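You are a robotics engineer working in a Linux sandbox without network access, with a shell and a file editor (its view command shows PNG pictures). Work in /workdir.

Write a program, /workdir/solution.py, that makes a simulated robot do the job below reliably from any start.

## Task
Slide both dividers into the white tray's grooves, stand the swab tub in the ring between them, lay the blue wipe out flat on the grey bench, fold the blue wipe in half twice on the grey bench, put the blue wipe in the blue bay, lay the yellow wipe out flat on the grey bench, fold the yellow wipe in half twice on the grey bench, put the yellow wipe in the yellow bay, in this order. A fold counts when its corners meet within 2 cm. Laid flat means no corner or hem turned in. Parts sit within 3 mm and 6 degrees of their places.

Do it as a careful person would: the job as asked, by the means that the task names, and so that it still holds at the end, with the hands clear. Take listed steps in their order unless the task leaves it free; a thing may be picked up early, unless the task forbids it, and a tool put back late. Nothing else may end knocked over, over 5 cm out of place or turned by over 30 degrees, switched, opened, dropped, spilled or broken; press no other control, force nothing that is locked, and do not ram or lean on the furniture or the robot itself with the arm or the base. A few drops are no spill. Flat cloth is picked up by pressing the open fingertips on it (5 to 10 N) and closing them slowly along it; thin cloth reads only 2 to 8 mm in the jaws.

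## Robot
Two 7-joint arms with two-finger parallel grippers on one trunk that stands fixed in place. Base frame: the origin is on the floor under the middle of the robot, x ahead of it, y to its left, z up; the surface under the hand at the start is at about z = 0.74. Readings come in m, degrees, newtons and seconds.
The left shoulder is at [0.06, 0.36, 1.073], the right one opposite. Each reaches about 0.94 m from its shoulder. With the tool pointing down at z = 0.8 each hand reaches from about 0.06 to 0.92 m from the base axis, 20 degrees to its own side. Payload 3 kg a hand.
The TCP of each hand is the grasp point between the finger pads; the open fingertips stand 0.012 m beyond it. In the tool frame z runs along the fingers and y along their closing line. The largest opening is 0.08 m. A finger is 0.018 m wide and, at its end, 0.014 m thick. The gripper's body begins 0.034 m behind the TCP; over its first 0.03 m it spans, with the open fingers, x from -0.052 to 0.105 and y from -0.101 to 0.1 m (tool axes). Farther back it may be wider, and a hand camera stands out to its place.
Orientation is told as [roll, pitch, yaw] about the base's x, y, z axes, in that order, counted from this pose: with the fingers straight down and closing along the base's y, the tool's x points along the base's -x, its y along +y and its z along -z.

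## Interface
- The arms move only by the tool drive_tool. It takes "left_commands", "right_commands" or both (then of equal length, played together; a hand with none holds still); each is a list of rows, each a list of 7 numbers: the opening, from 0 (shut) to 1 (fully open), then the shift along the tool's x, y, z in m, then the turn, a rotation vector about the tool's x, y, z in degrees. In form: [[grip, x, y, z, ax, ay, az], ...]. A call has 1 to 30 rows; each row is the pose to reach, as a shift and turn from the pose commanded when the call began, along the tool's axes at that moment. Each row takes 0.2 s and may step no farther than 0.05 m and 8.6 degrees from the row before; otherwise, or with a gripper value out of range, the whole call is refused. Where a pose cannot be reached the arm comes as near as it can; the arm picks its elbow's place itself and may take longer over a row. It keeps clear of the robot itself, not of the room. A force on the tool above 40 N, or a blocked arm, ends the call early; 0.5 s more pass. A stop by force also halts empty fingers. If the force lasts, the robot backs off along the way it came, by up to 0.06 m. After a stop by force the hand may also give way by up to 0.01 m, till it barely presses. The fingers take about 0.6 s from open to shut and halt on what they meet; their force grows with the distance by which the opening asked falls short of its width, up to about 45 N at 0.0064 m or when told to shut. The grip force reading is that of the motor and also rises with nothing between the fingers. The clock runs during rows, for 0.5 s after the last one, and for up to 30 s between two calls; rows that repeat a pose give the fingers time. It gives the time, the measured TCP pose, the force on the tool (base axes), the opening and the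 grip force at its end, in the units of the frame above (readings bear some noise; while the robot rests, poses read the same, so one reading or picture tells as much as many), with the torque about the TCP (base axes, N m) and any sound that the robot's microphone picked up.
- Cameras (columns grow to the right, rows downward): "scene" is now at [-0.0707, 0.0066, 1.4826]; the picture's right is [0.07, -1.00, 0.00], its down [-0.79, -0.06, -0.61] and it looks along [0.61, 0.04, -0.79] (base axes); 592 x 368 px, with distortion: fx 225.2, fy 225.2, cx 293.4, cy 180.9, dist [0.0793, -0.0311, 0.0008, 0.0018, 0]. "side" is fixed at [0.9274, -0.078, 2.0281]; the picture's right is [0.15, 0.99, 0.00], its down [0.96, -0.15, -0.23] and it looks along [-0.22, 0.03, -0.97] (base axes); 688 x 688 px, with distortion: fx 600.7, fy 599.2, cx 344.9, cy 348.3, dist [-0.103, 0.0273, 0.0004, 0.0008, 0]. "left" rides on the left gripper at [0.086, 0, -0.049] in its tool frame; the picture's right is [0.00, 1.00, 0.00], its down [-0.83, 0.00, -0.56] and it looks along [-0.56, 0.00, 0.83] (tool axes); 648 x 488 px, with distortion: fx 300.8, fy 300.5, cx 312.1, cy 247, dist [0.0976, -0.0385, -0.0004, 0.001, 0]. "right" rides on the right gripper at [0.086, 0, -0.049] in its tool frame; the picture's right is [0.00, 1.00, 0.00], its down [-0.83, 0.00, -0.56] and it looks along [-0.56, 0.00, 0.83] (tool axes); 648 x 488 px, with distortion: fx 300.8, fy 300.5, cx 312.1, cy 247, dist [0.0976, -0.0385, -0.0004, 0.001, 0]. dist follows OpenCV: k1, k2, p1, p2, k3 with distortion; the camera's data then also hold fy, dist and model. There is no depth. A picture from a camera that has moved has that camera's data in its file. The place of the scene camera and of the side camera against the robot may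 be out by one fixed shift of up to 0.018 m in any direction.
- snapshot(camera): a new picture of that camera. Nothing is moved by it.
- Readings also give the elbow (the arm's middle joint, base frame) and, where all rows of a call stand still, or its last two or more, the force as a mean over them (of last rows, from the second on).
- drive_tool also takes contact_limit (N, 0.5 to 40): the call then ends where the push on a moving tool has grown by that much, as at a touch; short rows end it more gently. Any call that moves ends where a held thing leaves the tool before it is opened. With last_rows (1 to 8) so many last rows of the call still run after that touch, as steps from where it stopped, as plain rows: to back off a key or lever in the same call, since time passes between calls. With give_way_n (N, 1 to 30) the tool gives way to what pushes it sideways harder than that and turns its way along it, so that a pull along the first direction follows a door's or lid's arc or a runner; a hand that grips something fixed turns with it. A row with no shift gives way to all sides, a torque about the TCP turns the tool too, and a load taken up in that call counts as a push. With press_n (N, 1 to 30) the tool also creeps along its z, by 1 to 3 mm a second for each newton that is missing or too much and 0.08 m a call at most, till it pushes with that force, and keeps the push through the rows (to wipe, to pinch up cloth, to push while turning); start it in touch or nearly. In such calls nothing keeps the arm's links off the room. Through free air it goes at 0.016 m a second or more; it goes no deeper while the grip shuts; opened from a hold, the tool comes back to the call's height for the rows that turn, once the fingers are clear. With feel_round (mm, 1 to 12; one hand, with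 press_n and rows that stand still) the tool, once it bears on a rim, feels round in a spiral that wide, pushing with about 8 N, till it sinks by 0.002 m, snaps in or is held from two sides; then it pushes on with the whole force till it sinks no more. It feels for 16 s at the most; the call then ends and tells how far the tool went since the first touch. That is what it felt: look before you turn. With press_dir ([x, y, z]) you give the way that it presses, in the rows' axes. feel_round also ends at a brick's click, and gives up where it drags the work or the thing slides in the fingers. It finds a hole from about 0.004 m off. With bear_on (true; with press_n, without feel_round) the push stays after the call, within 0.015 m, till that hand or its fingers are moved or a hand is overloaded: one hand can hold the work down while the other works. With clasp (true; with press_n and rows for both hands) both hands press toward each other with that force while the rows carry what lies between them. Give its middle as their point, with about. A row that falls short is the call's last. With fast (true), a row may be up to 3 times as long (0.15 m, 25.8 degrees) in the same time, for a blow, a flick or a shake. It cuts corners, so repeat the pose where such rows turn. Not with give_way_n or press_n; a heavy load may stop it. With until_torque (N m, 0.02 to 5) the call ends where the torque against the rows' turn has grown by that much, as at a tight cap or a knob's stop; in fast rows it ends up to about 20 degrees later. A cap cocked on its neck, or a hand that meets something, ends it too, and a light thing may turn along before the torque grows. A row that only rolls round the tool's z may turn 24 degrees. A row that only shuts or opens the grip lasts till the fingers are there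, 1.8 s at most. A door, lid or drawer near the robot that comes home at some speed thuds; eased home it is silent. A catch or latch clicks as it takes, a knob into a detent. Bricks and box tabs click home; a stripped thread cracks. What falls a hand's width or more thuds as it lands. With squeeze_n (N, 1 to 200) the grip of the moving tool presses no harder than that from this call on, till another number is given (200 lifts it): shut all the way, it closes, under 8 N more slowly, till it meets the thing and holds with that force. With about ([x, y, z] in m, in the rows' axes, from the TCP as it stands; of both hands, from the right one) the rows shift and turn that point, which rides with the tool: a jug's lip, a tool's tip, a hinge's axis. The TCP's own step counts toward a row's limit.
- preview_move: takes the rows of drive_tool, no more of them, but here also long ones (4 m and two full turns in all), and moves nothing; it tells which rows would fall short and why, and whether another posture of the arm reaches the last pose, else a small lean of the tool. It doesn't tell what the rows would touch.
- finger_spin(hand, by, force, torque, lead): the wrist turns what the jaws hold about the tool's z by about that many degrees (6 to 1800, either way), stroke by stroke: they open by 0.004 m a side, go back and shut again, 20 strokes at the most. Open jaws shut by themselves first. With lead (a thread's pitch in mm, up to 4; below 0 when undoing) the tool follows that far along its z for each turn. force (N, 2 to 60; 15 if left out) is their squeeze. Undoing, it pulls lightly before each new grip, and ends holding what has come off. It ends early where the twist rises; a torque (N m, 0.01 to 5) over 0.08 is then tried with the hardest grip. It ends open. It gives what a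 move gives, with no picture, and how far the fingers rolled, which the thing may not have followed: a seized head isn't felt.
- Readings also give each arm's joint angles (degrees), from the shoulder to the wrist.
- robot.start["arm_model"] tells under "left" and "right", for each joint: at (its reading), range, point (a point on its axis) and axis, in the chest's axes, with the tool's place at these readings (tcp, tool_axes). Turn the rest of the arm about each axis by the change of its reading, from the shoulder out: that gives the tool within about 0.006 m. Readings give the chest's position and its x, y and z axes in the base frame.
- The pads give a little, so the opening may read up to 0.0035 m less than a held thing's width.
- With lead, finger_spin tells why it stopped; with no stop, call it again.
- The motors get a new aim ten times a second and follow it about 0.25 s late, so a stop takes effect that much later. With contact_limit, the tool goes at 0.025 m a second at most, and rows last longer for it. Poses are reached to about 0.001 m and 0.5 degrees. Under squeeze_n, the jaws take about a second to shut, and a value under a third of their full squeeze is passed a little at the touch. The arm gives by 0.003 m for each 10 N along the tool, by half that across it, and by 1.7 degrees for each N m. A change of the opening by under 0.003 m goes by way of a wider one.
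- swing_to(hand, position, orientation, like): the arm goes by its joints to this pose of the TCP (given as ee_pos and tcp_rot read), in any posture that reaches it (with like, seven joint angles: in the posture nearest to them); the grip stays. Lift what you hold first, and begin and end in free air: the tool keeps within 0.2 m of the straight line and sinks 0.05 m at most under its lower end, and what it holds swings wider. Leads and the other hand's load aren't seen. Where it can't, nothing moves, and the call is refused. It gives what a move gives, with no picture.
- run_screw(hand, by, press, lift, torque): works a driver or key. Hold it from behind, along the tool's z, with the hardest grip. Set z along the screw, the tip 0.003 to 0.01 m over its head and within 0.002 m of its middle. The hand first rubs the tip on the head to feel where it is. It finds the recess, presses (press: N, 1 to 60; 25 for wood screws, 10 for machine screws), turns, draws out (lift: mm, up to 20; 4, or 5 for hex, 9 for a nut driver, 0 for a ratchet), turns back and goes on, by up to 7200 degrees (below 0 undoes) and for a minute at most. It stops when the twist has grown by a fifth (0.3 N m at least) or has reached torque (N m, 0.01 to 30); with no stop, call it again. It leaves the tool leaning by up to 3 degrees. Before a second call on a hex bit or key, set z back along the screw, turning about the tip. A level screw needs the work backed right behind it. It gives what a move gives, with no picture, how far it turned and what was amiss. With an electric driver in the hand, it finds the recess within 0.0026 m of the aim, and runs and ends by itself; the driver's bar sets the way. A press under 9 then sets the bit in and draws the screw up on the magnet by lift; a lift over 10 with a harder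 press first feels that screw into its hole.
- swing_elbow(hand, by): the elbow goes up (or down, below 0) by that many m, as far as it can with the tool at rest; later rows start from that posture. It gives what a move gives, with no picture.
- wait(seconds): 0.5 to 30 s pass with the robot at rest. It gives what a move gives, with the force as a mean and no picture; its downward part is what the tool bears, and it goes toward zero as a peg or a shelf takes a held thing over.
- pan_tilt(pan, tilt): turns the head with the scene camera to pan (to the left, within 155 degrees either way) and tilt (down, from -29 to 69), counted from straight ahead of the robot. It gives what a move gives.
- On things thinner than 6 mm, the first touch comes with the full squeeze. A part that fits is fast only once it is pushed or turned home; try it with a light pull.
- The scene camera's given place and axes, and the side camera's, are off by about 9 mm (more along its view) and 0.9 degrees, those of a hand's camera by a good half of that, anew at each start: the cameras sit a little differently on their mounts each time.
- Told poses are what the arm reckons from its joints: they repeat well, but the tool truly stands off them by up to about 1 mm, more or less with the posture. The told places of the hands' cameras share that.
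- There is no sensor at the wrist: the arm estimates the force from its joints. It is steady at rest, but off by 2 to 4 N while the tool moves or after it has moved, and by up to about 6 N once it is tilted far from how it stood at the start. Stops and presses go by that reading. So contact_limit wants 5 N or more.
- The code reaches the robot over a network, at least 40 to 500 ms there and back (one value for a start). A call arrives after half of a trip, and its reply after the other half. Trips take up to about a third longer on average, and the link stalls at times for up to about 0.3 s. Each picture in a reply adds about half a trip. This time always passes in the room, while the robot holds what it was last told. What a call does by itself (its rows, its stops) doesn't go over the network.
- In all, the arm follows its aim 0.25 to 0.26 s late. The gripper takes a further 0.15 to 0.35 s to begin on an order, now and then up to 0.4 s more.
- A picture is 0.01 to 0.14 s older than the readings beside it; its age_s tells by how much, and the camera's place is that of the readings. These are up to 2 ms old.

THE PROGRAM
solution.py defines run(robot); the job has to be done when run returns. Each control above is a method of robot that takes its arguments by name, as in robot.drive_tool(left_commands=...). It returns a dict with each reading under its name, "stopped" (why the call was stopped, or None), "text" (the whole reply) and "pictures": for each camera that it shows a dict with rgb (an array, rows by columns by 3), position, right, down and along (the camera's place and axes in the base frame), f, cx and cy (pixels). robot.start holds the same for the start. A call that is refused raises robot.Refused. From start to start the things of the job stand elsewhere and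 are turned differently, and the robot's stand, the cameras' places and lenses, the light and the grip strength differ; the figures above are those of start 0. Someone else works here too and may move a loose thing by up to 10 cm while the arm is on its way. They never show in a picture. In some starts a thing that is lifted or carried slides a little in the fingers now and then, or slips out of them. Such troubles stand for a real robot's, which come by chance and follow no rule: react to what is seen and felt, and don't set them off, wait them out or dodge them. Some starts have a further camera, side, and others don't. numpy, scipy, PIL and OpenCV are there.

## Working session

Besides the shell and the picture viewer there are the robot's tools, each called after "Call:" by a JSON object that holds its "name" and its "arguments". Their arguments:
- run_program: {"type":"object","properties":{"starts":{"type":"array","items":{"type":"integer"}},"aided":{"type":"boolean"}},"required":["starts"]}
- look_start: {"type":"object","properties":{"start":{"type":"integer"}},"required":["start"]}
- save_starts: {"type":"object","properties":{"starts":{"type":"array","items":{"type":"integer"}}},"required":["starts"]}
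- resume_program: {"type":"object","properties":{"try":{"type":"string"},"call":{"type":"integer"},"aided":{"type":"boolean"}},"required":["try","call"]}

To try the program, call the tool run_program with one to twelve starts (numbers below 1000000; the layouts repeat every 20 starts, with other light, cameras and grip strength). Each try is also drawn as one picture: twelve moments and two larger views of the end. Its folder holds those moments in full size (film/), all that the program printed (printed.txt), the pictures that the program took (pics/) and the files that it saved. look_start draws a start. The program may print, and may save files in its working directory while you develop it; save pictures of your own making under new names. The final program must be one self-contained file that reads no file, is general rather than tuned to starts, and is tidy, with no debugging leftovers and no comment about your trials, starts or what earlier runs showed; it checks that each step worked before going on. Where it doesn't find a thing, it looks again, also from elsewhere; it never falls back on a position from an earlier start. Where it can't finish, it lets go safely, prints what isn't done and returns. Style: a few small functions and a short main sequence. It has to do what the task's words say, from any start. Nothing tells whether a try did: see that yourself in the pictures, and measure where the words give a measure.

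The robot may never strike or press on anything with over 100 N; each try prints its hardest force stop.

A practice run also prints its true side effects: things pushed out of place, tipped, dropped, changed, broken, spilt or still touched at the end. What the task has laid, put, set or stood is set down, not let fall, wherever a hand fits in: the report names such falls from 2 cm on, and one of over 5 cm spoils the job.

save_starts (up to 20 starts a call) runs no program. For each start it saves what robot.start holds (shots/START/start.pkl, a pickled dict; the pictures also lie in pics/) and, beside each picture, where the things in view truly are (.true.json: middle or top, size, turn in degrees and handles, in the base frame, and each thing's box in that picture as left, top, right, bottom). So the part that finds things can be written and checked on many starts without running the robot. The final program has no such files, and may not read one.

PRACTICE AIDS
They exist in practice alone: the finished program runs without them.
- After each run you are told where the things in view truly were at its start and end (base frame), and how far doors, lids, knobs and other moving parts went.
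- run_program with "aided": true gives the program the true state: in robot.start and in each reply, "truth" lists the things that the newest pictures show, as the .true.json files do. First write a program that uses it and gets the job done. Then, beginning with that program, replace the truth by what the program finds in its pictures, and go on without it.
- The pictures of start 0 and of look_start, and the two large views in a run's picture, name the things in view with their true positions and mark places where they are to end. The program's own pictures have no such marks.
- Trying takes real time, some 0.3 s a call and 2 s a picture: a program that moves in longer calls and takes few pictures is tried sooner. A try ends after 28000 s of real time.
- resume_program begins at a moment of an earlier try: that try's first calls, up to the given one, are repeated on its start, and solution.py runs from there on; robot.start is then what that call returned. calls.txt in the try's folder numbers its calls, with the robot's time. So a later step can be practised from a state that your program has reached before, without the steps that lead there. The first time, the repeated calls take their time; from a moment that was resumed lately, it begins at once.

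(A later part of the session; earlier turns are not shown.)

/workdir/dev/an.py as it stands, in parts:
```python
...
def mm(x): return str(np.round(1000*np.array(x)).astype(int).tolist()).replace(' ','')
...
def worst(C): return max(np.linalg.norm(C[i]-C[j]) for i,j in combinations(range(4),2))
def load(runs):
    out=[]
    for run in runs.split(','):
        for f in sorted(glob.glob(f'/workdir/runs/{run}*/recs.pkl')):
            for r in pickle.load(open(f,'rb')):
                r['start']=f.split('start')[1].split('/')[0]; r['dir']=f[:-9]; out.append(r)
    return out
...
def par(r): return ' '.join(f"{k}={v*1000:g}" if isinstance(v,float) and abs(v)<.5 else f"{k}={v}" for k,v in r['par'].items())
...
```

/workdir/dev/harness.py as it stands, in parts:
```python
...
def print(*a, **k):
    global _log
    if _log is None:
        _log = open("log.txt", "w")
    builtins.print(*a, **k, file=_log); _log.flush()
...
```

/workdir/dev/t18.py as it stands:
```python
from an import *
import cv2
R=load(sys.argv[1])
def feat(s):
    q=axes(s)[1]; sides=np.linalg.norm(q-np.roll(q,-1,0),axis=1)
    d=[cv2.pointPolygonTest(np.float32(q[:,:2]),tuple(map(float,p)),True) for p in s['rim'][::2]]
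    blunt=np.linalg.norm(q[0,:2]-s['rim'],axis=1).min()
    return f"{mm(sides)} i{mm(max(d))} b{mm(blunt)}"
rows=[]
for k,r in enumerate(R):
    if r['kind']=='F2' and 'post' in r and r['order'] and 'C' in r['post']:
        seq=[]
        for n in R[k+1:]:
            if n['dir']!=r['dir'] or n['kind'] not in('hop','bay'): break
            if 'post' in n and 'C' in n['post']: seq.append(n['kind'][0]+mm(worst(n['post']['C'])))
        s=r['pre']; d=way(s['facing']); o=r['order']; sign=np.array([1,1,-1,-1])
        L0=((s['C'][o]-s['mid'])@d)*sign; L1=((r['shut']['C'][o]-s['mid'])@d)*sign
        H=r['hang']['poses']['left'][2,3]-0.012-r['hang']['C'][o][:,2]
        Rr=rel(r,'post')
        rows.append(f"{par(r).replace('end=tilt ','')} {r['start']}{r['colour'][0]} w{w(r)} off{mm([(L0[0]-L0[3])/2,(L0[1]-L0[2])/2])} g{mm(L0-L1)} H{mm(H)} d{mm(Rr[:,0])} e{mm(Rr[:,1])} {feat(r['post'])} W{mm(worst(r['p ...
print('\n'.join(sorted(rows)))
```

```bash
cd /workdir/dev; cat > t31.py <<'E'
from an import *
R=load(sys.argv[1])
for r in R:
    if r['kind']=='bay' and 'jog' in r:
        T=np.linalg.inv(r['jog']['tray']); side=1 if r['colour']=='blue' else -1
        print(r['start'],r['colour'],par(r))
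        for t in ('off','post','in','jog','jog2'):
            if t in r and 'C' in r[t]:
                P=r[t]['C'][r['order']]@T[:3,:3].T+T[:3,3]
                ex=''
                if 'rim' in r[t]:
                    Q=np.c_[r[t]['rim'],np.full(len(r[t]['rim']),.744)]@T[:3,:3].T+T[:3,3]; Q[:,1]*=side
                    n=Q[(Q[:,0]>0.02)&(Q[:,1]>0.13)]; ex='rim'+mm(n[:,:2].max(0))+mm(Q[:,:2].max(0))
                print('  ',t,'x',mm(P[:,0]),'y',mm(side*P[:,1]),'z',mm(P[:,2]),'top',mm(r[t]['top']-.744),'W',mm(worst(P)),ex)
E
python3 t31.py 072; cd ..; grep -h " W " runs/069_*/log.txt | grep -v "^\[" | cut -c1-120; echo; grep -h " W " runs/070_*/log.txt | grep -v "^\[" | cut -c1-120; echo;  grep -h " W " runs/071_*/log.txt | grep -v "^\[" | cut -c1-120; cat dev/t21.py; cd dev; python3 t21.py 053,054,059,061,065,068,072 bay
```

```text
186 blue push=52 back=8
   off x [59,59,58,60] y [161,172,178,176] z [16,21,11,4] top 29 W 19 
   post x [65,64,63,64] y [160,174,179,178] z [10,12,4,3] top 30 W 20 rim[65,182][65,187]
   in x [85,85,85,85] y [181,190,190,189] z [34,16,4,3] top 38 W 32 
   jog x [85,85,85,85] y [180,190,190,189] z [32,15,4,3] top 34 W 30 
   jog2 x [85,85,85,85] y [186,190,190,189] z [32,14,4,3] top 36 W 29 
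187 blue push=52 back=8
   off x [55,52,59,59] y [162,173,168,174] z [36,39,24,6] top 42 W 34 
   post x [59,56,60,61] y [167,174,173,175] z [12,15,8,2] top 19 W 14 rim[60,177][67,177]
   in x [88,88,84,88] y [187,188,188,188] z [27,24,22,2] top 32 W 25 
   jog x [88,88,86,88] y [186,187,187,188] z [25,23,19,2] top 28 W 23 
   jog2 x [88,88,87,88] y [188,188,187,188] z [24,21,18,2] top 28 W 22 
191 blue push=44 back=8
   off x [73,63,59,73] y [167,170,176,172] z [28,24,18,5] top 28 W 24 
   post x [76,69,67,76] y [171,176,176,174] z [15,12,10,4] top 23 W 11 rim[78,176][78,178]
   in x [86,85,86,86] y [188,190,190,190] z [15,16,15,3] top 35 W 13 
   jog x [86,82,82,86] y [188,190,190,188] z [11,14,13,3] top 26 W 12 
   jog2 x [86,82,82,86] y [188,190,190,188] z [9,14,12,3] top 26 W 12 
b start x [36,43,56,55] y [174,163,183,178] z [1,1,5,1] top 19 W 24
b pressed x [35,43,56,55] y [173,162,182,177] z [1,1,5,1] top 27 W 24
b 15 x [45,53,65,64] y [183,171,190,186] z [1,1,4,1] top 28 W 23
b 22 x [50,58,69,68] y [186,176,190,188] z [1,1,1,1] top 30 W 19
b 29 x [56,64,75,74] y [187,181,190,188] z [1,1,1,1] top 30 W 19
b 36 x [61,69,80,79] y [187,186,190,188] z [1,1,1,1] top 30 W 19
b 43 x [64,72,83,82] y [187,186,190,188] z [1,1,1,1] top 30 W 19
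b lifted x [64,71,83,82] y [187,186,190,188] z [1,1,1,1] top 26 W 19
b patted x [64,73,84,83] y [187,183,191,189] z [1,1,2,1] top 26 W 20
y start x [50,54,72,59] y [185,181,176,187] z [8,6,6,1] top 15 W 24
y pressed x [50,54,72,59] y [185,181,176,187] z [9,6,6,1] top 15 W 24
y 15 x [63,66,84,73] y [190,188,183,190] z [6,7,10,1] top 15 W 22
y 22 x [68,72,85,79] y [190,189,188,190] z [5,6,11,1] top 19 W 18
y 29 x [74,77,85,83] y [190,189,190,190] z [5,6,9,1] top 23 W 12
y 36 x [77,80,85,85] y [190,189,190,190] z [4,5,7,1] top 30 W 9
y 43 x [79,82,85,85] y [190,189,190,190] z [3,4,7,1] top 35 W 7
y lifted x [76,80,85,84] y [190,189,190,190] z [4,5,6,1] top 29 W 9
y patted x [77,78,86,84] y [194,194,191,194] z [7,5,5,1] top 23 W 10

b [30,20] x [61,69,78,78] y [187,180,190,189] z [1,1,2,1] top 27 W 17
b [40,30] x [65,74,82,81] y [187,187,190,188] z [1,1,1,1] top 30 W 17
b [48,36] x [68,78,84,84] y [187,187,190,188] z [1,1,1,1] top 30 W 16
b lifted x [68,76,84,83] y [187,186,190,188] z [1,1,1,1] top 30 W 16
b [-8,-8] x [60,68,77,75] y [189,180,190,190] z [1,1,6,1] top 29 W 18
b lifted x [60,69,77,75] y [189,179,190,190] z [1,1,5,1] top 26 W 17
y [30,20] x [57,60,77,64] y [190,186,181,190] z [7,5,5,1] top 17 W 22
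y [40,30] x [57,61,77,64] y [190,186,181,190] z [6,5,5,1] top 16 W 22
y [48,36] x [61,64,80,68] y [190,188,183,190] z [4,5,7,1] top 16 W 20
y lifted x [61,64,80,68] y [190,188,183,190] z [4,5,7,1] top 16 W 20
y [-8,-8] x [60,63,79,68] y [190,188,183,190] z [5,5,6,1] top 16 W 20
y lifted x [60,63,79,68] y [190,188,183,190] z [4,5,6,1] top 16 W 20

b [30,20] x [66,74,84,83] y [187,181,190,188] z [1,2,1,1] top 32 W 18
b [40,30] x [72,83,85,85] y [187,187,190,188] z [1,1,1,1] top 32 W 13
b [48,36] x [73,85,85,85] y [187,187,190,188] z [1,1,1,1] top 35 W 12
b lifted x [71,79,85,85] y [186,186,190,188] z [1,2,1,1] top 33 W 15
b [-8,-8] x [63,70,81,80] y [190,181,190,190] z [1,1,3,1] top 27 W 18
b lifted x [63,70,80,79] y [189,180,190,189] z [1,1,3,1] top 26 W 17
y [30,20] x [73,76,85,81] y [190,189,183,190] z [3,3,13,1] top 18 W 17
y [40,30] x [83,85,85,85] y [190,188,185,190] z [3,3,14,1] top 31 W 14
y [48,36] x [83,85,85,85] y [190,189,186,190] z [3,3,14,1] top 34 W 14
y lifted x [83,84,85,84] y [190,189,183,190] z [4,3,15,1] top 27 W 16
y [-8,-8] x [82,82,85,83] y [190,189,181,190] z [5,3,16,1] top 22 W 18
y lifted x [82,82,85,83] y [190,189,181,190] z [5,3,16,1] top 21 W 18
from an import *
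import cv2
def feat(s):
    q=axes(s)[1]; sides=np.linalg.norm(q-np.roll(q,-1,0),axis=1)
    d=[cv2.pointPolygonTest(np.float32(q[:,:2]),tuple(map(float,p)),True) for p in s['rim'][::2]]
    blunt=np.linalg.norm(q[:,None,:2]-s['rim'],axis=2).min(1)
    return f"{mm(sides)} i{mm(max(d))} o{mm(-min(d))} b{mm(blunt)} sh{s['share']*4:.2f}"
R=load(sys.argv[1])
rows=[]
for r in R:
    if r['kind']==sys.argv[2] and 'post' in r and 'C' in r['post'] and 'pre' in r and 'C' in r['pre']:
        rows.append((worst(r['post']['C']),f"{r['dir'][14:17]}.{r['start']}{r['colour'][0]} w{w(r)} W{mm(worst(r['pre']['C']))}->{mm(worst(r['post']['C']))} top{mm(r['post']['top']-.74)} {feat(r['post']) if 'quad' in r['post'] else ''}"))
for _,l in sorted(rows): print(l)
061.167b w6.1 W8->7 top19 [123,125,122,122] i3 o2 b[1,4,5,2] sh1.02
061.163b w5.2 W7->8 top22 [122,126,125,120] i9 o3 b[1,8,11,4] sh1.02
061.171y w6.1 W6->9 top18 [123,132,133,119] i7 o1 b[1,1,9,2] sh1.08
068.166y w5.3 W10->9 top25 [126,122,124,122] i4 o2 b[2,5,6,4] sh1.03
061.170y w5.8 W7->9 top16 [123,128,128,121] i4 o2 b[0,2,6,4] sh1.05
061.161b w5.3 W9->10 top23 [119,129,127,121] i8 o3 b[1,6,11,2] sh1.03
068.178y w5.4 W13->10 top24 [123,132,129,115] i10 o3 b[0,2,11,2] sh1.05
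061.169y w5.0 W12->10 top27 [125,123,123,126] i5 o2 b[1,2,1,7] sh1.04
068.172b w5.3 W9->10 top22 [122,123,124,125] i2 o2 b[1,3,2,2] sh1.03
061.168y w5.4 W14->11 top20 [132,134,121,120] i11 o5 b[2,15,8,2] sh1.07
068.165y w5.3 W7->11 top25 [131,128,123,121] i9 o5 b[3,9,10,3] sh1.06
061.168y w6.5 W12->11 top19 [123,126,125,121] i4 o2 b[1,2,4,3] sh1.04
061.161y w5.6 W12->11 top24 [121,128,141,124] i13 o5 b[0,6,17,8] sh1.09
072.191b w6.0 W10->11 top27 [134,124,128,120] i8 o2 b[3,10,3,3] sh1.08
068.164y w4.9 W12->13 top20 [125,129,123,132] i9 o2 b[1,9,2,10] sh1.08
068.167y w5.1 W13->13 top23 [118,117,135,133] i15 o2 b[0,2,3,20] sh1.05
072.187b w5.1 W12->14 top23 [121,118,126,122] i3 o2 b[0,2,4,5] sh1.00
061.163y w6.7 W14->15 top30 [123,123,127,129] i5 o2 b[5,1,2,6] sh1.06
068.172y w7.0 W7->15 top21 [128,139,127,122] i13 o4 b[1,17,3,6] sh1.10
061.170b w5.1 W17->15 top19 [119,127,131,123] i6 o5 b[2,2,7,8] sh1.05
061.166y w6.7 W11->16 top26 [127,137,126,116] i9 o6 b[0,10,12,1] sh1.07
061.171b w4.6 W22->16 top17 [129,126,120,124] i4 o3 b[3,6,3,2] sh1.05
061.166b w5.3 W16->16 top19 [131,123,133,128] i6 o2 b[2,2,8,2] sh1.11
061.162y w7.4 W19->16 top28 [124,121,121,126] i6 o4 b[8,2,3,3] sh1.02
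061.169y w5.3 W17->16 top18 [121,136,135,125] i14 o6 b[1,5,18,7] sh1.11
061.165b w5.9 W17->17 top20 [130,123,122,126] i4 o3 b[5,4,5,2] sh1.06
068.171b w5.2 W20->17 top21 [126,128,122,118] i7 o5 b[3,11,4,2] sh1.02
061.168b w6.7 W16->18 top21 [131,141,125,121] i15 o7 b[8,7,20,3] sh1.11
061.165y w6.2 W17->18 top20 [124,120,125,127] i7 o2 b[8,3,3,2] sh1.04
068.167b w4.8 W20->18 top27 [136,119,125,116] i5 o5 b[1,7,2,2] sh1.04
068.171y w5.2 W25->19 top27 [140,132,123,121] i14 o2 b[1,18,1,2] sh1.10
072.186b w5.0 W14->20 top34 [119,135,131,125] i13 o3 b[1,8,17,1] sh1.07
061.169b w5.6 W20->21 top23 [127,128,131,128] i7 o2 b[6,3,8,3] sh1.11
068.163y w7.0 W29->21 top19 [138,119,128,130] i9 o3 b[8,7,1,2] sh1.11
061.167y w5.1 W14->21 top20 [127,136,121,145] i6 o3 b[3,2,2,8] sh1.16
061.162y w5.7 W17->21 top21 [127,131,132,123] i17 o8 b[7,3,22,2] sh1.09
068.163b w6.7 W8->22 top25 [113,130,136,116] i14 o5 b[5,3,18,2] sh1.02
061.163y w6.7 W23->22 top23 [117,128,124,127] i7 o2 b[5,3,9,3] sh1.03
068.166b w5.3 W18->22 top22 [139,132,122,123] i17 o4 b[1,22,1,1] sh1.09
068.161b w5.6 W21->24 top23 [133,133,130,128] i7 o2 b[3,8,9,2] sh1.14
068.161y w6.4 W15->24 top19 [128,139,127,126] i11 o5 b[10,7,14,1] sh1.11
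068.164b w4.9 W18->24 top23 [124,125,140,119] i10 o2 b[1,1,13,3] sh1.08
061.162b w4.6 W8->25 top19 [132,117,127,130] i10 o4 b[11,4,2,1] sh1.07
068.160y w3.2 W17->25 top18 [128,136,128,132] i12 o3 b[0,13,4,3] sh1.14
068.177b w5.6 W30->27 top19 [131,131,123,127] i9 o5 b[12,7,5,3] sh1.09
068.160b w6.3 W31->28 top21 [123,138,125,129] i10 o7 b[12,4,8,1] sh1.11
068.165b w6.2 W36->30 top21 [129,124,131,140] i14 o3 b[17,1,11,2] sh1.13
068.177y w6.2 W35->32 top19 [125,134,135,123] i10 o11 b[10,3,13,10] sh1.12
068.178b w4.8 W39->33 top18 [137,122,120,131] i14 o4 b[17,2,0,1] sh1.08
068.162b w6.2 W48->45 top30 [134,139,131,127] i10 o3 b[5,14,2,11] sh1.16
068.162y w5.3 W14->100 top29 [111,132,144,136] i19 o12 b[2,23,24,21] sh1.10
```

```bash
cd /workdir; python3 - <<'E'
import re
last=0;out=[]
for l in open('runs/072_start191/log.txt'):
    m=re.match(r'\[(\d+)\] t([\d.]+) (.*)',l)
    if m:
        t=float(m[2]); hs=re.findall(r'([lr]):\[([-\d.]+),([-\d.]+),([-\d.]+)\]\[[-\d.]+,[-\d.]+,([-\d.]+)\]',l)
        h=hs[0]; out.append(f"{t-last:.1f}{'B' if len(hs)==2 else h[0]}{round((float(h[3])-.754)*1000)}"); last=t
    elif 'snap' in l and 'side' not in l: out.append('P')
    elif l.startswith('EV') and 'even?' not in l and 'see#' not in l: out.append(f'<{l.split()[1]}@{last:.0f}>\n')
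print(' '.join(out))
E
grep -B1 -A1 "even? 1" runs/072_start185/events.txt | head -24; tail -5 runs/072_start191/calls.txt | cut -c1-200; ls -l --time-style=full-iso runs/072_start191/pics | sed -n '2p;20p;40p;60p;80p'
```

```text
P 2.9r201 P 2.9r148 P 3.0r201 P 3.1r235 P 1.9r237 P 2.2r111 P 2.0r47 1.7r47 1.4r77 2.2r232 P 3.4r119 P 1.1r115 3.3r50 2.0r50 1.0r117 1.4r117 1.1r82 1.9r59 1.0r119 3.1r238 P 2.2r111 P 1.9r47 1.7r46 1.4r76 2.3r232 P 3.4r116 P 1.1r116 3.4r50 1.5r51 1.0r117 1.2r117 1.2r82 1.8r59 1.0r119 P 4.3r247 P 2.9r119 P 2.6r54 1.7r54 1.4r84 3.1r232 P 3.4r131 1.1r121 3.5r58 1.2r58 1.0r128 1.4r128 1.1r115 2.0r92 0.9r152 3.2r233 P 2.5r66 3.5l188 P 2.9l188 P 2.9l188 P P <CYCLE@114>
 5.4l229 P 2.2l70 1.1l17 1.4l3 0.8l3 6.6l3 1.1l3 1.2l69 <fetch@134>
 2.2l321 P 2.7l70 1.0l18 1.5l0 0.8l0 6.5l0 2.2l0 1.2l68 <scrape@152>
 3.1l321 P 2.7l70 1.2l18 1.4l-1 0.8l-1 6.6l-1 0.9l-1 1.2l68 <scrape@170>
 2.4l320 P 1.1l319 P 2.8l70 1.1l18 1.4l-1 0.7l-1 6.6l-1 1.6l-1 1.2l68 <scrape@189>
 2.4l322 P 2.6l70 1.0l18 1.3l-1 0.8l0 6.6l0 1.0l-1 1.1l69 <scrape@206>
 2.8l321 P 1.1l319 P 2.6l70 1.0l18 1.4l0 0.8l0 6.6l-1 0.9l-1 1.2l68 <scrape@224>
 2.6l321 0.8l320 1.9l319 0.7l320 P 3.1B55 0.7B19 1.6B0 0.8B1 0.8B1 1.1B57 <square@238>
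 2.2r68 2.5l321 P 3.5B125 P P 2.2B55 0.9B18 1.4B0 0.8B-1 1.8B0 1.3B-1 1.3B0 0.7B0 2.3B37 1.8B125 3.9B83 3.4B18 1.5B6 1.4B6 3.2B60 1.5B30 0.7B18 1.8B-2 0.8B-2 1.0B-2 1.4B60 2.7r66 2.6l321 P 2.5l70 1.0l19 1.6l0 0.8l0 2.7l0 1.2l68 <slide@297>
 2.4l320 P 3.1B126 P P 1.5B54 0.9B18 1.4B2 0.8B2 13.0B4 0.7B4 1.5B39 2.8B125 4.2B83 3.8B18 2.3B18 2.8B59 1.3B60 2.6l96 2.6r191 P 3.5r234 P 3.2r190 P 3.6r55 0.8r18 1.6r-2 0.8r-2 2.5r-2 5.6r-1 1.0r-1 0.7r-1 3.0r159 4.4r250 1.0r250 1.8r250 3.8r22 1.6r22 2.8r80 1.6r80 6.5r36 3.8r60 2.8r194 P 2.3r61 1.2r17 1.2r6 0.8r6 2.2r5 1.1r6 1.2r58 1.1r51 0.9r18 1.2r6 0.7r6 1.2r6 1.2r59 2.9r195 P 2.1r176 P <CYCLE@422>
 1.7r66 2.4l236 1.3l230 2.2l321 0.8l319 2.1l319 0.8l321 2.0l237 2.6l311 P P
  see#34 t245 share 0.50 true 0.5 [244,9,248,9,252,240] 0.76
    even? 1 0.496 [250,127,244,115] 8 8
slide -75 0.02
  see#35 t257 share 0.50 true 0.5 [244,8,246,9,251,239] 0.761
    even? 1 0.499 [248,126,247,115] 9 6
  see#36 t259 share 0.50 true 0.5 [244,8,246,9,251,239] 0.761
--
  see#46 t373 share 0.49 true 0.5 [242,11,246,7,247,241] 0.756
    even? 1 0.492 [245,124,247,114] 3 4
slide -74 0.02
  see#47 t385 share 0.50 true 0.5 [243,11,247,7,249,241] 0.756
    even? 1 0.495 [245,123,247,116] 3 4
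missed [4.2,3.5]
  see#51 t419 share 0.42 true 0.43 [205,11,212,6,213,205] 0.77
    even? 1 0.42 [211,123,198,122] 5 8
  see#52 t420 share 0.42 true 0.43 [205,11,212,6,213,205] 0.77
258 430.5 s drive_tool
259 432.6 s swing_to
260 433.4 s drive_tool
261 435.4 s drive_tool
262 438.0 s drive_tool
-rw-r--r-- 1 agent agent    275 1970-01-01 00:00:00.000000000 +0000 000_left.json
-rw-r--r-- 1 agent agent    272 1970-01-01 00:00:00.000000000 +0000 013_right.json
-rw-r--r-- 1 agent agent    277 1970-01-01 00:00:00.000000000 +0000 064_right.json
-rw-r--r-- 1 agent agent    277 1970-01-01 00:00:00.000000000 +0000 129_left.json
-rw-r--r-- 1 agent agent    275 1970-01-01 00:00:00.000000000 +0000 194_side.json
```

```bash
cd /workdir/dev; python3 t18.py 065,068 | grep -v "op=52" | sed 's/force=6 //' | cut -c1-190; python3 t21.py 059,061,065 hop
```

```text
op=68 rise=7 span=30 160y w4.6,3.8 off[0,-3] g[24,23,25,24] H[101,104,107,102] d[0,2,2] e[2,-4,1] [125,124,125,125] i1 b2 W7 
op=68 rise=7 span=30 161b w5.3,4.5 off[-3,1] g[27,27,24,25] H[95,106,103,99] d[-1,5,2] e[0,-2,-3] [126,125,125,127] i2 b3 W9 
op=68 rise=7 span=30 162b w4.1,4.1 off[1,3] g[24,19,37,37] H[101,116,92,92] d[14,26,1] e[-11,-19,-2] [135,123,120,136] i11 b17 W32 
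op=68 rise=7 span=30 163b w4.9,4.1 off[-2,0] g[24,24,28,30] H[100,104,101,98] d[3,6,2] e[0,-1,-3] [124,125,124,126] i1 b2 W7 
op=68 rise=7 span=30 166y w4.2,3.6 off[1,0] g[28,28,24,24] H[96,93,105,98] d[0,-2,8] e[1,-2,-3] [127,122,124,126] i3 b6 W13 
op=68 rise=7 span=30 167y w4.8,4.8 off[0,1] g[28,27,22,23] H[100,106,107,99] d[2,7,7] e[0,-6,-4] [125,123,124,129] i4 b6 W13 
op=68 rise=7 span=30 170y w4.1,4.8 off[1,0] g[25,24,24,24] H[100,103,104,99] d[4,4,3] e[0,-4,-1] [124,124,124,126] i1 b2 W7 
op=68 rise=7 span=30 171b w7.2,4.1 off[1,-1] g[22,22,21,23] H[99,101,111,96] d[1,5,16] e[5,3,-6] [128,123,124,135] i9 b11 W20 
op=68 rise=7 span=30 178b w4.2,3.6 off[1,-1] g[36,27,26,25] H[81,100,107,101] d[-8,2,5] e[18,8,-1] [141,124,122,128] i8 b12 W23 
op=70 rise=7 span=28 160y w5.3,3.8 off[0,-3] g[34,34,25,28] H[89,90,104,100] d[-8,-8,8] e[3,-2,3] [127,121,126,131] i3 b3 W17 b25
op=70 rise=7 span=28 161b w5.0,5.3 off[0,-3] g[23,23,28,32] H[100,101,105,91] d[9,10,9] e[17,11,-4] [143,134,122,126] i14 b3 W21 b24
op=70 rise=7 span=28 162y w4.8,4.4 off[0,0] g[25,24,23,23] H[97,100,101,98] d[3,6,3] e[10,8,-1] [130,118,120,126] i8 b3 W14 b100
op=70 rise=7 span=28 163b w5.5,5.2 off[-1,-4] g[24,23,26,26] H[98,98,104,98] d[-2,-1,5] e[2,0,1] [124,123,123,126] i2 b2 W8 b22
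op=70 rise=7 span=28 164b w4.9,3.0 off[2,0] g[23,23,28,30] H[99,103,98,91] d[14,18,13] e[4,2,-6] [129,124,124,128] i5 b5 W18 b24
op=70 rise=7 span=28 165y w4.3,3.4 off[0,-2] g[23,23,24,25] H[102,104,105,102] d[3,3,3] e[2,-3,-2] [126,120,125,125] i4 b1 W7 b11
op=70 rise=7 span=28 166b w4.9,3.6 off[0,3] g[31,31,22,23] H[96,103,103,98] d[0,6,3] e[16,12,-2] [142,127,124,127] i13 b6 W18 b22
op=70 rise=7 span=28 167y w4.2,4.5 off[1,-2] g[25,25,25,23] H[98,102,104,99] d[2,3,3] e[-4,-4,0] [120,119,125,119] i7 b1 W13 b13
op=70 rise=7 span=28 171b w4.6,3.8 off[0,-2] g[25,25,26,38] H[92,94,106,89] d[1,4,17] e[-4,-4,-5] [124,124,123,132] i3 b4 W20 b17
op=70 rise=7 span=28 172b w5.0,3.6 off[0,2] g[38,39,35,35] H[89,94,92,86] d[3,8,2] e[3,3,-4] [129,125,123,127] i4 b2 W9 b10
op=70 rise=7 span=28 177b w4.2,3.5 off[-1,-4] g[36,36,19,24] H[89,90,115,98] d[-6,-7,18] e[7,5,-11] [133,125,125,138] i15 b20 W30 b27
op=70 rise=7 span=28 178b w3.9,3.6 off[0,2] g[24,19,34,35] H[101,116,89,85] d[20,33,3] e[-11,-21,-5] [134,123,123,143] i12 b18 W39 b33
op=72 rise=7 span=27 161y w4.8,4.2 off[1,0] g[39,39,26,29] H[87,87,101,94] d[-4,-7,8] e[7,3,-3] [132,123,122,128] i8 b12 W16 
op=72 rise=7 span=27 167b w4.2,3.2 off[3,1] g[27,27,18,25] H[99,101,115,97] d[-2,2,15] e[2,-1,-7] [127,122,122,134] i9 b11 W19 
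op=72 rise=7 span=27 168y w6.5,4.3 off[0,-1] g[32,29,23,23] H[92,100,104,101] d[-3,0,3] e[5,-1,-1] [128,124,123,124] i3 b5 W10 
op=72 rise=7 span=27 169b w5.0,4.3 off[2,0] g[27,27,27,36] H[99,102,104,90] d[10,13,13] e[-1,-4,-4] [125,126,124,128] i2 b2 W14 
op=72 rise=7 span=27 177b w4.2,3.6 off[0,-2] g[23,23,29,37] H[97,103,106,88] d[7,11,16] e[-4,-7,-6] [125,125,125,132] i4 b5 W17 
op=72 rise=7 span=27 178y w4.5,4.2 off[0,-2] g[25,25,23,24] H[101,104,107,102] d[1,2,3] e[4,0,0] [126,124,123,126] i2 b3 W12 
op=72 rise=8 span=36 160b w4.6,4.2 off[-2,0] g[38,39,37,38] H[90,95,95,90] d[2,7,6] e[-1,-2,-2] [124,126,125,128] i2 b2 W8 
op=72 rise=8 span=36 162y w6.0,10.3 off[0,0] g[26,26,28,31] H[98,101,101,94] d[6,9,6] e[-5,-6,-5] [123,121,123,125] i5 b3 W11 
op=72 rise=8 span=36 163y w4.6,3.5 off[-1,-2] g[24,24,24,24] H[101,104,104,100] d[3,3,3] e[20,15,-1] [143,130,122,124] i17 b3 W21 
op=72 rise=8 span=36 166b w5.5,3.8 off[1,-3] g[23,22,30,38] H[103,105,107,92] d[11,10,15] e[-3,-3,-8] [125,126,125,128] i2 b3 W17 
op=72 rise=8 span=36 168b w6.5,4.6 off[-1,1] g[37,30,25,27] H[89,102,102,100] d[-7,3,2] e[7,3,-2] [129,126,123,127] i4 b5 W13 
op=72 rise=8 span=36 169y w5.0,3.4 off[2,0] g[31,26,36,36] H[94,99,94,90] d[14,20,4] e[22,14,-2] [140,140,125,132] i14 b7 W26 
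op=72 rise=8 span=36 170b w5.1,3.7 off[0,-3] g[23,23,25,24] H[103,107,107,101] d[3,7,7] e[2,-3,-1] [125,124,124,130] i3 b5 W8 
op=72 rise=8 span=36 171y w4.6,3.5 off[0,-2] g[23,22,26,26] H[100,104,106,99] d[2,5,5] e[2,-4,-1] [126,124,123,128] i3 b4 W10 
op=72 rise=8 span=36 177y w6.4,4.2 off[0,-2] g[35,34,23,25] H[87,94,112,96] d[-11,-3,17] e[9,3,-10] [135,125,121,136] i15 b22 W34 
061.167b w6.4 W21->8 top16 [125,123,123,125] i2 o1 b[2,4,3,2] sh1.04
059.176y w6.7 W8->11 top13 [125,124,124,121] i4 o3 b[1,5,2,3] sh1.03
059.181y w6.5 W6->12 top17 [124,123,125,123] i2 o4 b[1,2,3,3] sh1.04
059.188y w6.8 W12->12 top13 [124,124,124,119] i3 o2 b[0,4,2,2] sh1.02
059.183y w5.3 W7->13 top13 [125,123,125,120] i2 o3 b[2,3,3,2] sh1.03
059.193y w5.9 W24->13 top19 [123,122,123,128] i3 o3 b[5,2,2,3] sh1.04
061.163y w6.1 W18->14 top21 [123,121,123,129] i5 o1 b[6,1,2,3] sh1.04
059.182y w6.5 W19->14 top19 [123,121,124,127] i3 o3 b[4,1,2,2] sh1.04
059.178y w6.0 W12->14 top21 [121,117,126,123] i4 o2 b[6,2,4,3] sh1.00
059.177y w6.4 W12->15 top16 [122,123,125,122] i2 o3 b[2,2,2,2] sh1.02
059.179y w6.3 W20->15 top20 [122,122,124,129] i3 o3 b[3,1,2,3] sh1.04
061.168b w7.0 W18->16 top16 [125,124,125,123] i3 o4 b[5,2,3,4] sh1.04
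061.166b w6.3 W17->16 top15 [124,123,125,126] i2 o5 b[1,2,3,3] sh1.05
061.170b w5.8 W18->17 top15 [122,122,127,127] i4 o6 b[5,2,2,5] sh1.05
061.165b w5.0 W21->17 top16 [121,122,125,122] i3 o7 b[0,3,2,4] sh1.02
061.162y w5.3 W18->17 top18 [127,112,124,126] i3 o7 b[4,3,3,1] sh1.01
061.169y w4.0 W18->17 top15 [123,120,122,126] i3 o3 b[4,2,2,2] sh1.02
061.165y w6.5 W20->17 top17 [123,121,125,129] i7 o3 b[8,1,3,1] sh1.04
061.166y w6.3 W27->18 top24 [130,127,123,118] i9 o6 b[0,11,1,2] sh1.04
061.170b w6.5 W22->18 top15 [124,123,126,130] i6 o4 b[6,2,2,6] sh1.06
061.166y w5.5 W18->18 top24 [129,127,123,116] i9 o3 b[1,11,1,0] sh1.03
061.163y w7.2 W21->18 top25 [123,123,122,131] i7 o2 b[7,2,2,2] sh1.05
061.162y w7.4 W21->19 top14 [126,120,119,129] i6 o2 b[9,1,3,1] sh1.03
061.165y w5.0 W25->20 top16 [123,124,124,130] i7 o3 b[8,1,3,1] sh1.06
061.169b w5.3 W23->20 top19 [122,122,125,129] i5 o4 b[6,3,3,4] sh1.05
061.165b w5.9 W23->22 top30 [118,115,133,116] i8 o7 b[7,3,13,4] sh0.97
061.165b w5.6 W24->23 top29 [119,118,131,114] i8 o8 b[4,3,13,4] sh0.97
061.163y w6.1 W28->23 top16 [124,123,122,126] i5 o2 b[7,1,4,3] sh1.04
059.186y w6.2 W20->24 top16 [124,122,124,131] i6 o4 b[6,2,3,3] sh1.05
061.165b w4.3 W21->24 top25 [123,120,129,111] i7 o5 b[7,4,11,4] sh0.97
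061.166y w5.5 W35->27 top21 [130,122,122,126] i9 o7 b[6,11,1,2] sh1.05
059.184y w4.8 W43->34 top20 [127,125,122,146] i17 o2 b[22,1,5,4] sh1.11
```

```bash
cd /workdir; for r in 053 054 059 061 065 068 072; do echo -n "$r parts=$(grep -c 'pushed home' $(ls -d runs/${r}_* | head -1)/log.txt): "; for d in runs/${r}_*; do python3 - $d <<'E'
import re,sys
s=open(sys.argv[1]+'/log.txt').read(); t=float(re.findall(r'\] t([\d.]+)',s)[-1]); r=float(re.findall(r'real (\d+)',s)[-1])
print(f"{r/t:.1f}{'p' if 'pushed home' in s else ''}",end=' ')
E
done; echo; done; grep -n 'V\["F2"\] =' dev/x_*.py runs/065_start160/solution.py | cut -c1-260
```

```text
053 parts=0: 2.5 2.8 2.6 2.8 2.5 2.7 2.5 2.5 2.6 2.6 2.6 2.6 
054 parts=0: 1.7 1.7 1.6 1.9 1.6 1.8 1.7 1.7 1.8 1.8 1.8 1.6 
059 parts=0: 1.9 1.8 1.7 1.8 1.8 1.9 1.8 1.7 1.8 1.7 1.5 1.7 
061 parts=3: 1.7p 1.9p 1.8p 1.8p 1.5p 1.8p 1.8p 1.7p 1.8p 1.8p 1.8p 1.9p 
065 parts=0: 1.8 1.8 2.0 1.9 1.8 1.8 1.8 1.7 1.8 1.8 1.8 1.7 
068 parts=0: 1.9 1.9 1.9 1.8 2.0 1.9 1.9 1.9 1.9 1.9 1.8 1.9 
072 parts=3: 4.1p 4.4p 3.8p 4.4p 3.5p 4.1p 4.6p 4.6p 4.3p 3.9p 3.9p 4.6p 
dev/x_n.py:4:    V["F2"] = lambda: (0.05, (0.017, 0.028), 0.004)
dev/x_p3.py:4:    V["F2"] = lambda: pick((0.072, (0.024, 0.036), 0.008), (0.072, (0.017, 0.027), 0.007), (0.068, (0.019, 0.03), 0.007))
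dev/x_q.py:4:    V["F2"] = lambda: ((0.052, (0.017, 0.028), 0.004), (0.070, (0.017, 0.028), 0.007))[(layout(rig) + V["cycle"]) % 2]
runs/065_start160/solution.py:1361:    V["F2"] = lambda: pick((0.072, (0.024, 0.036), 0.008), (0.072, (0.017, 0.027), 0.007), (0.068, (0.019, 0.03), 0.007))
```

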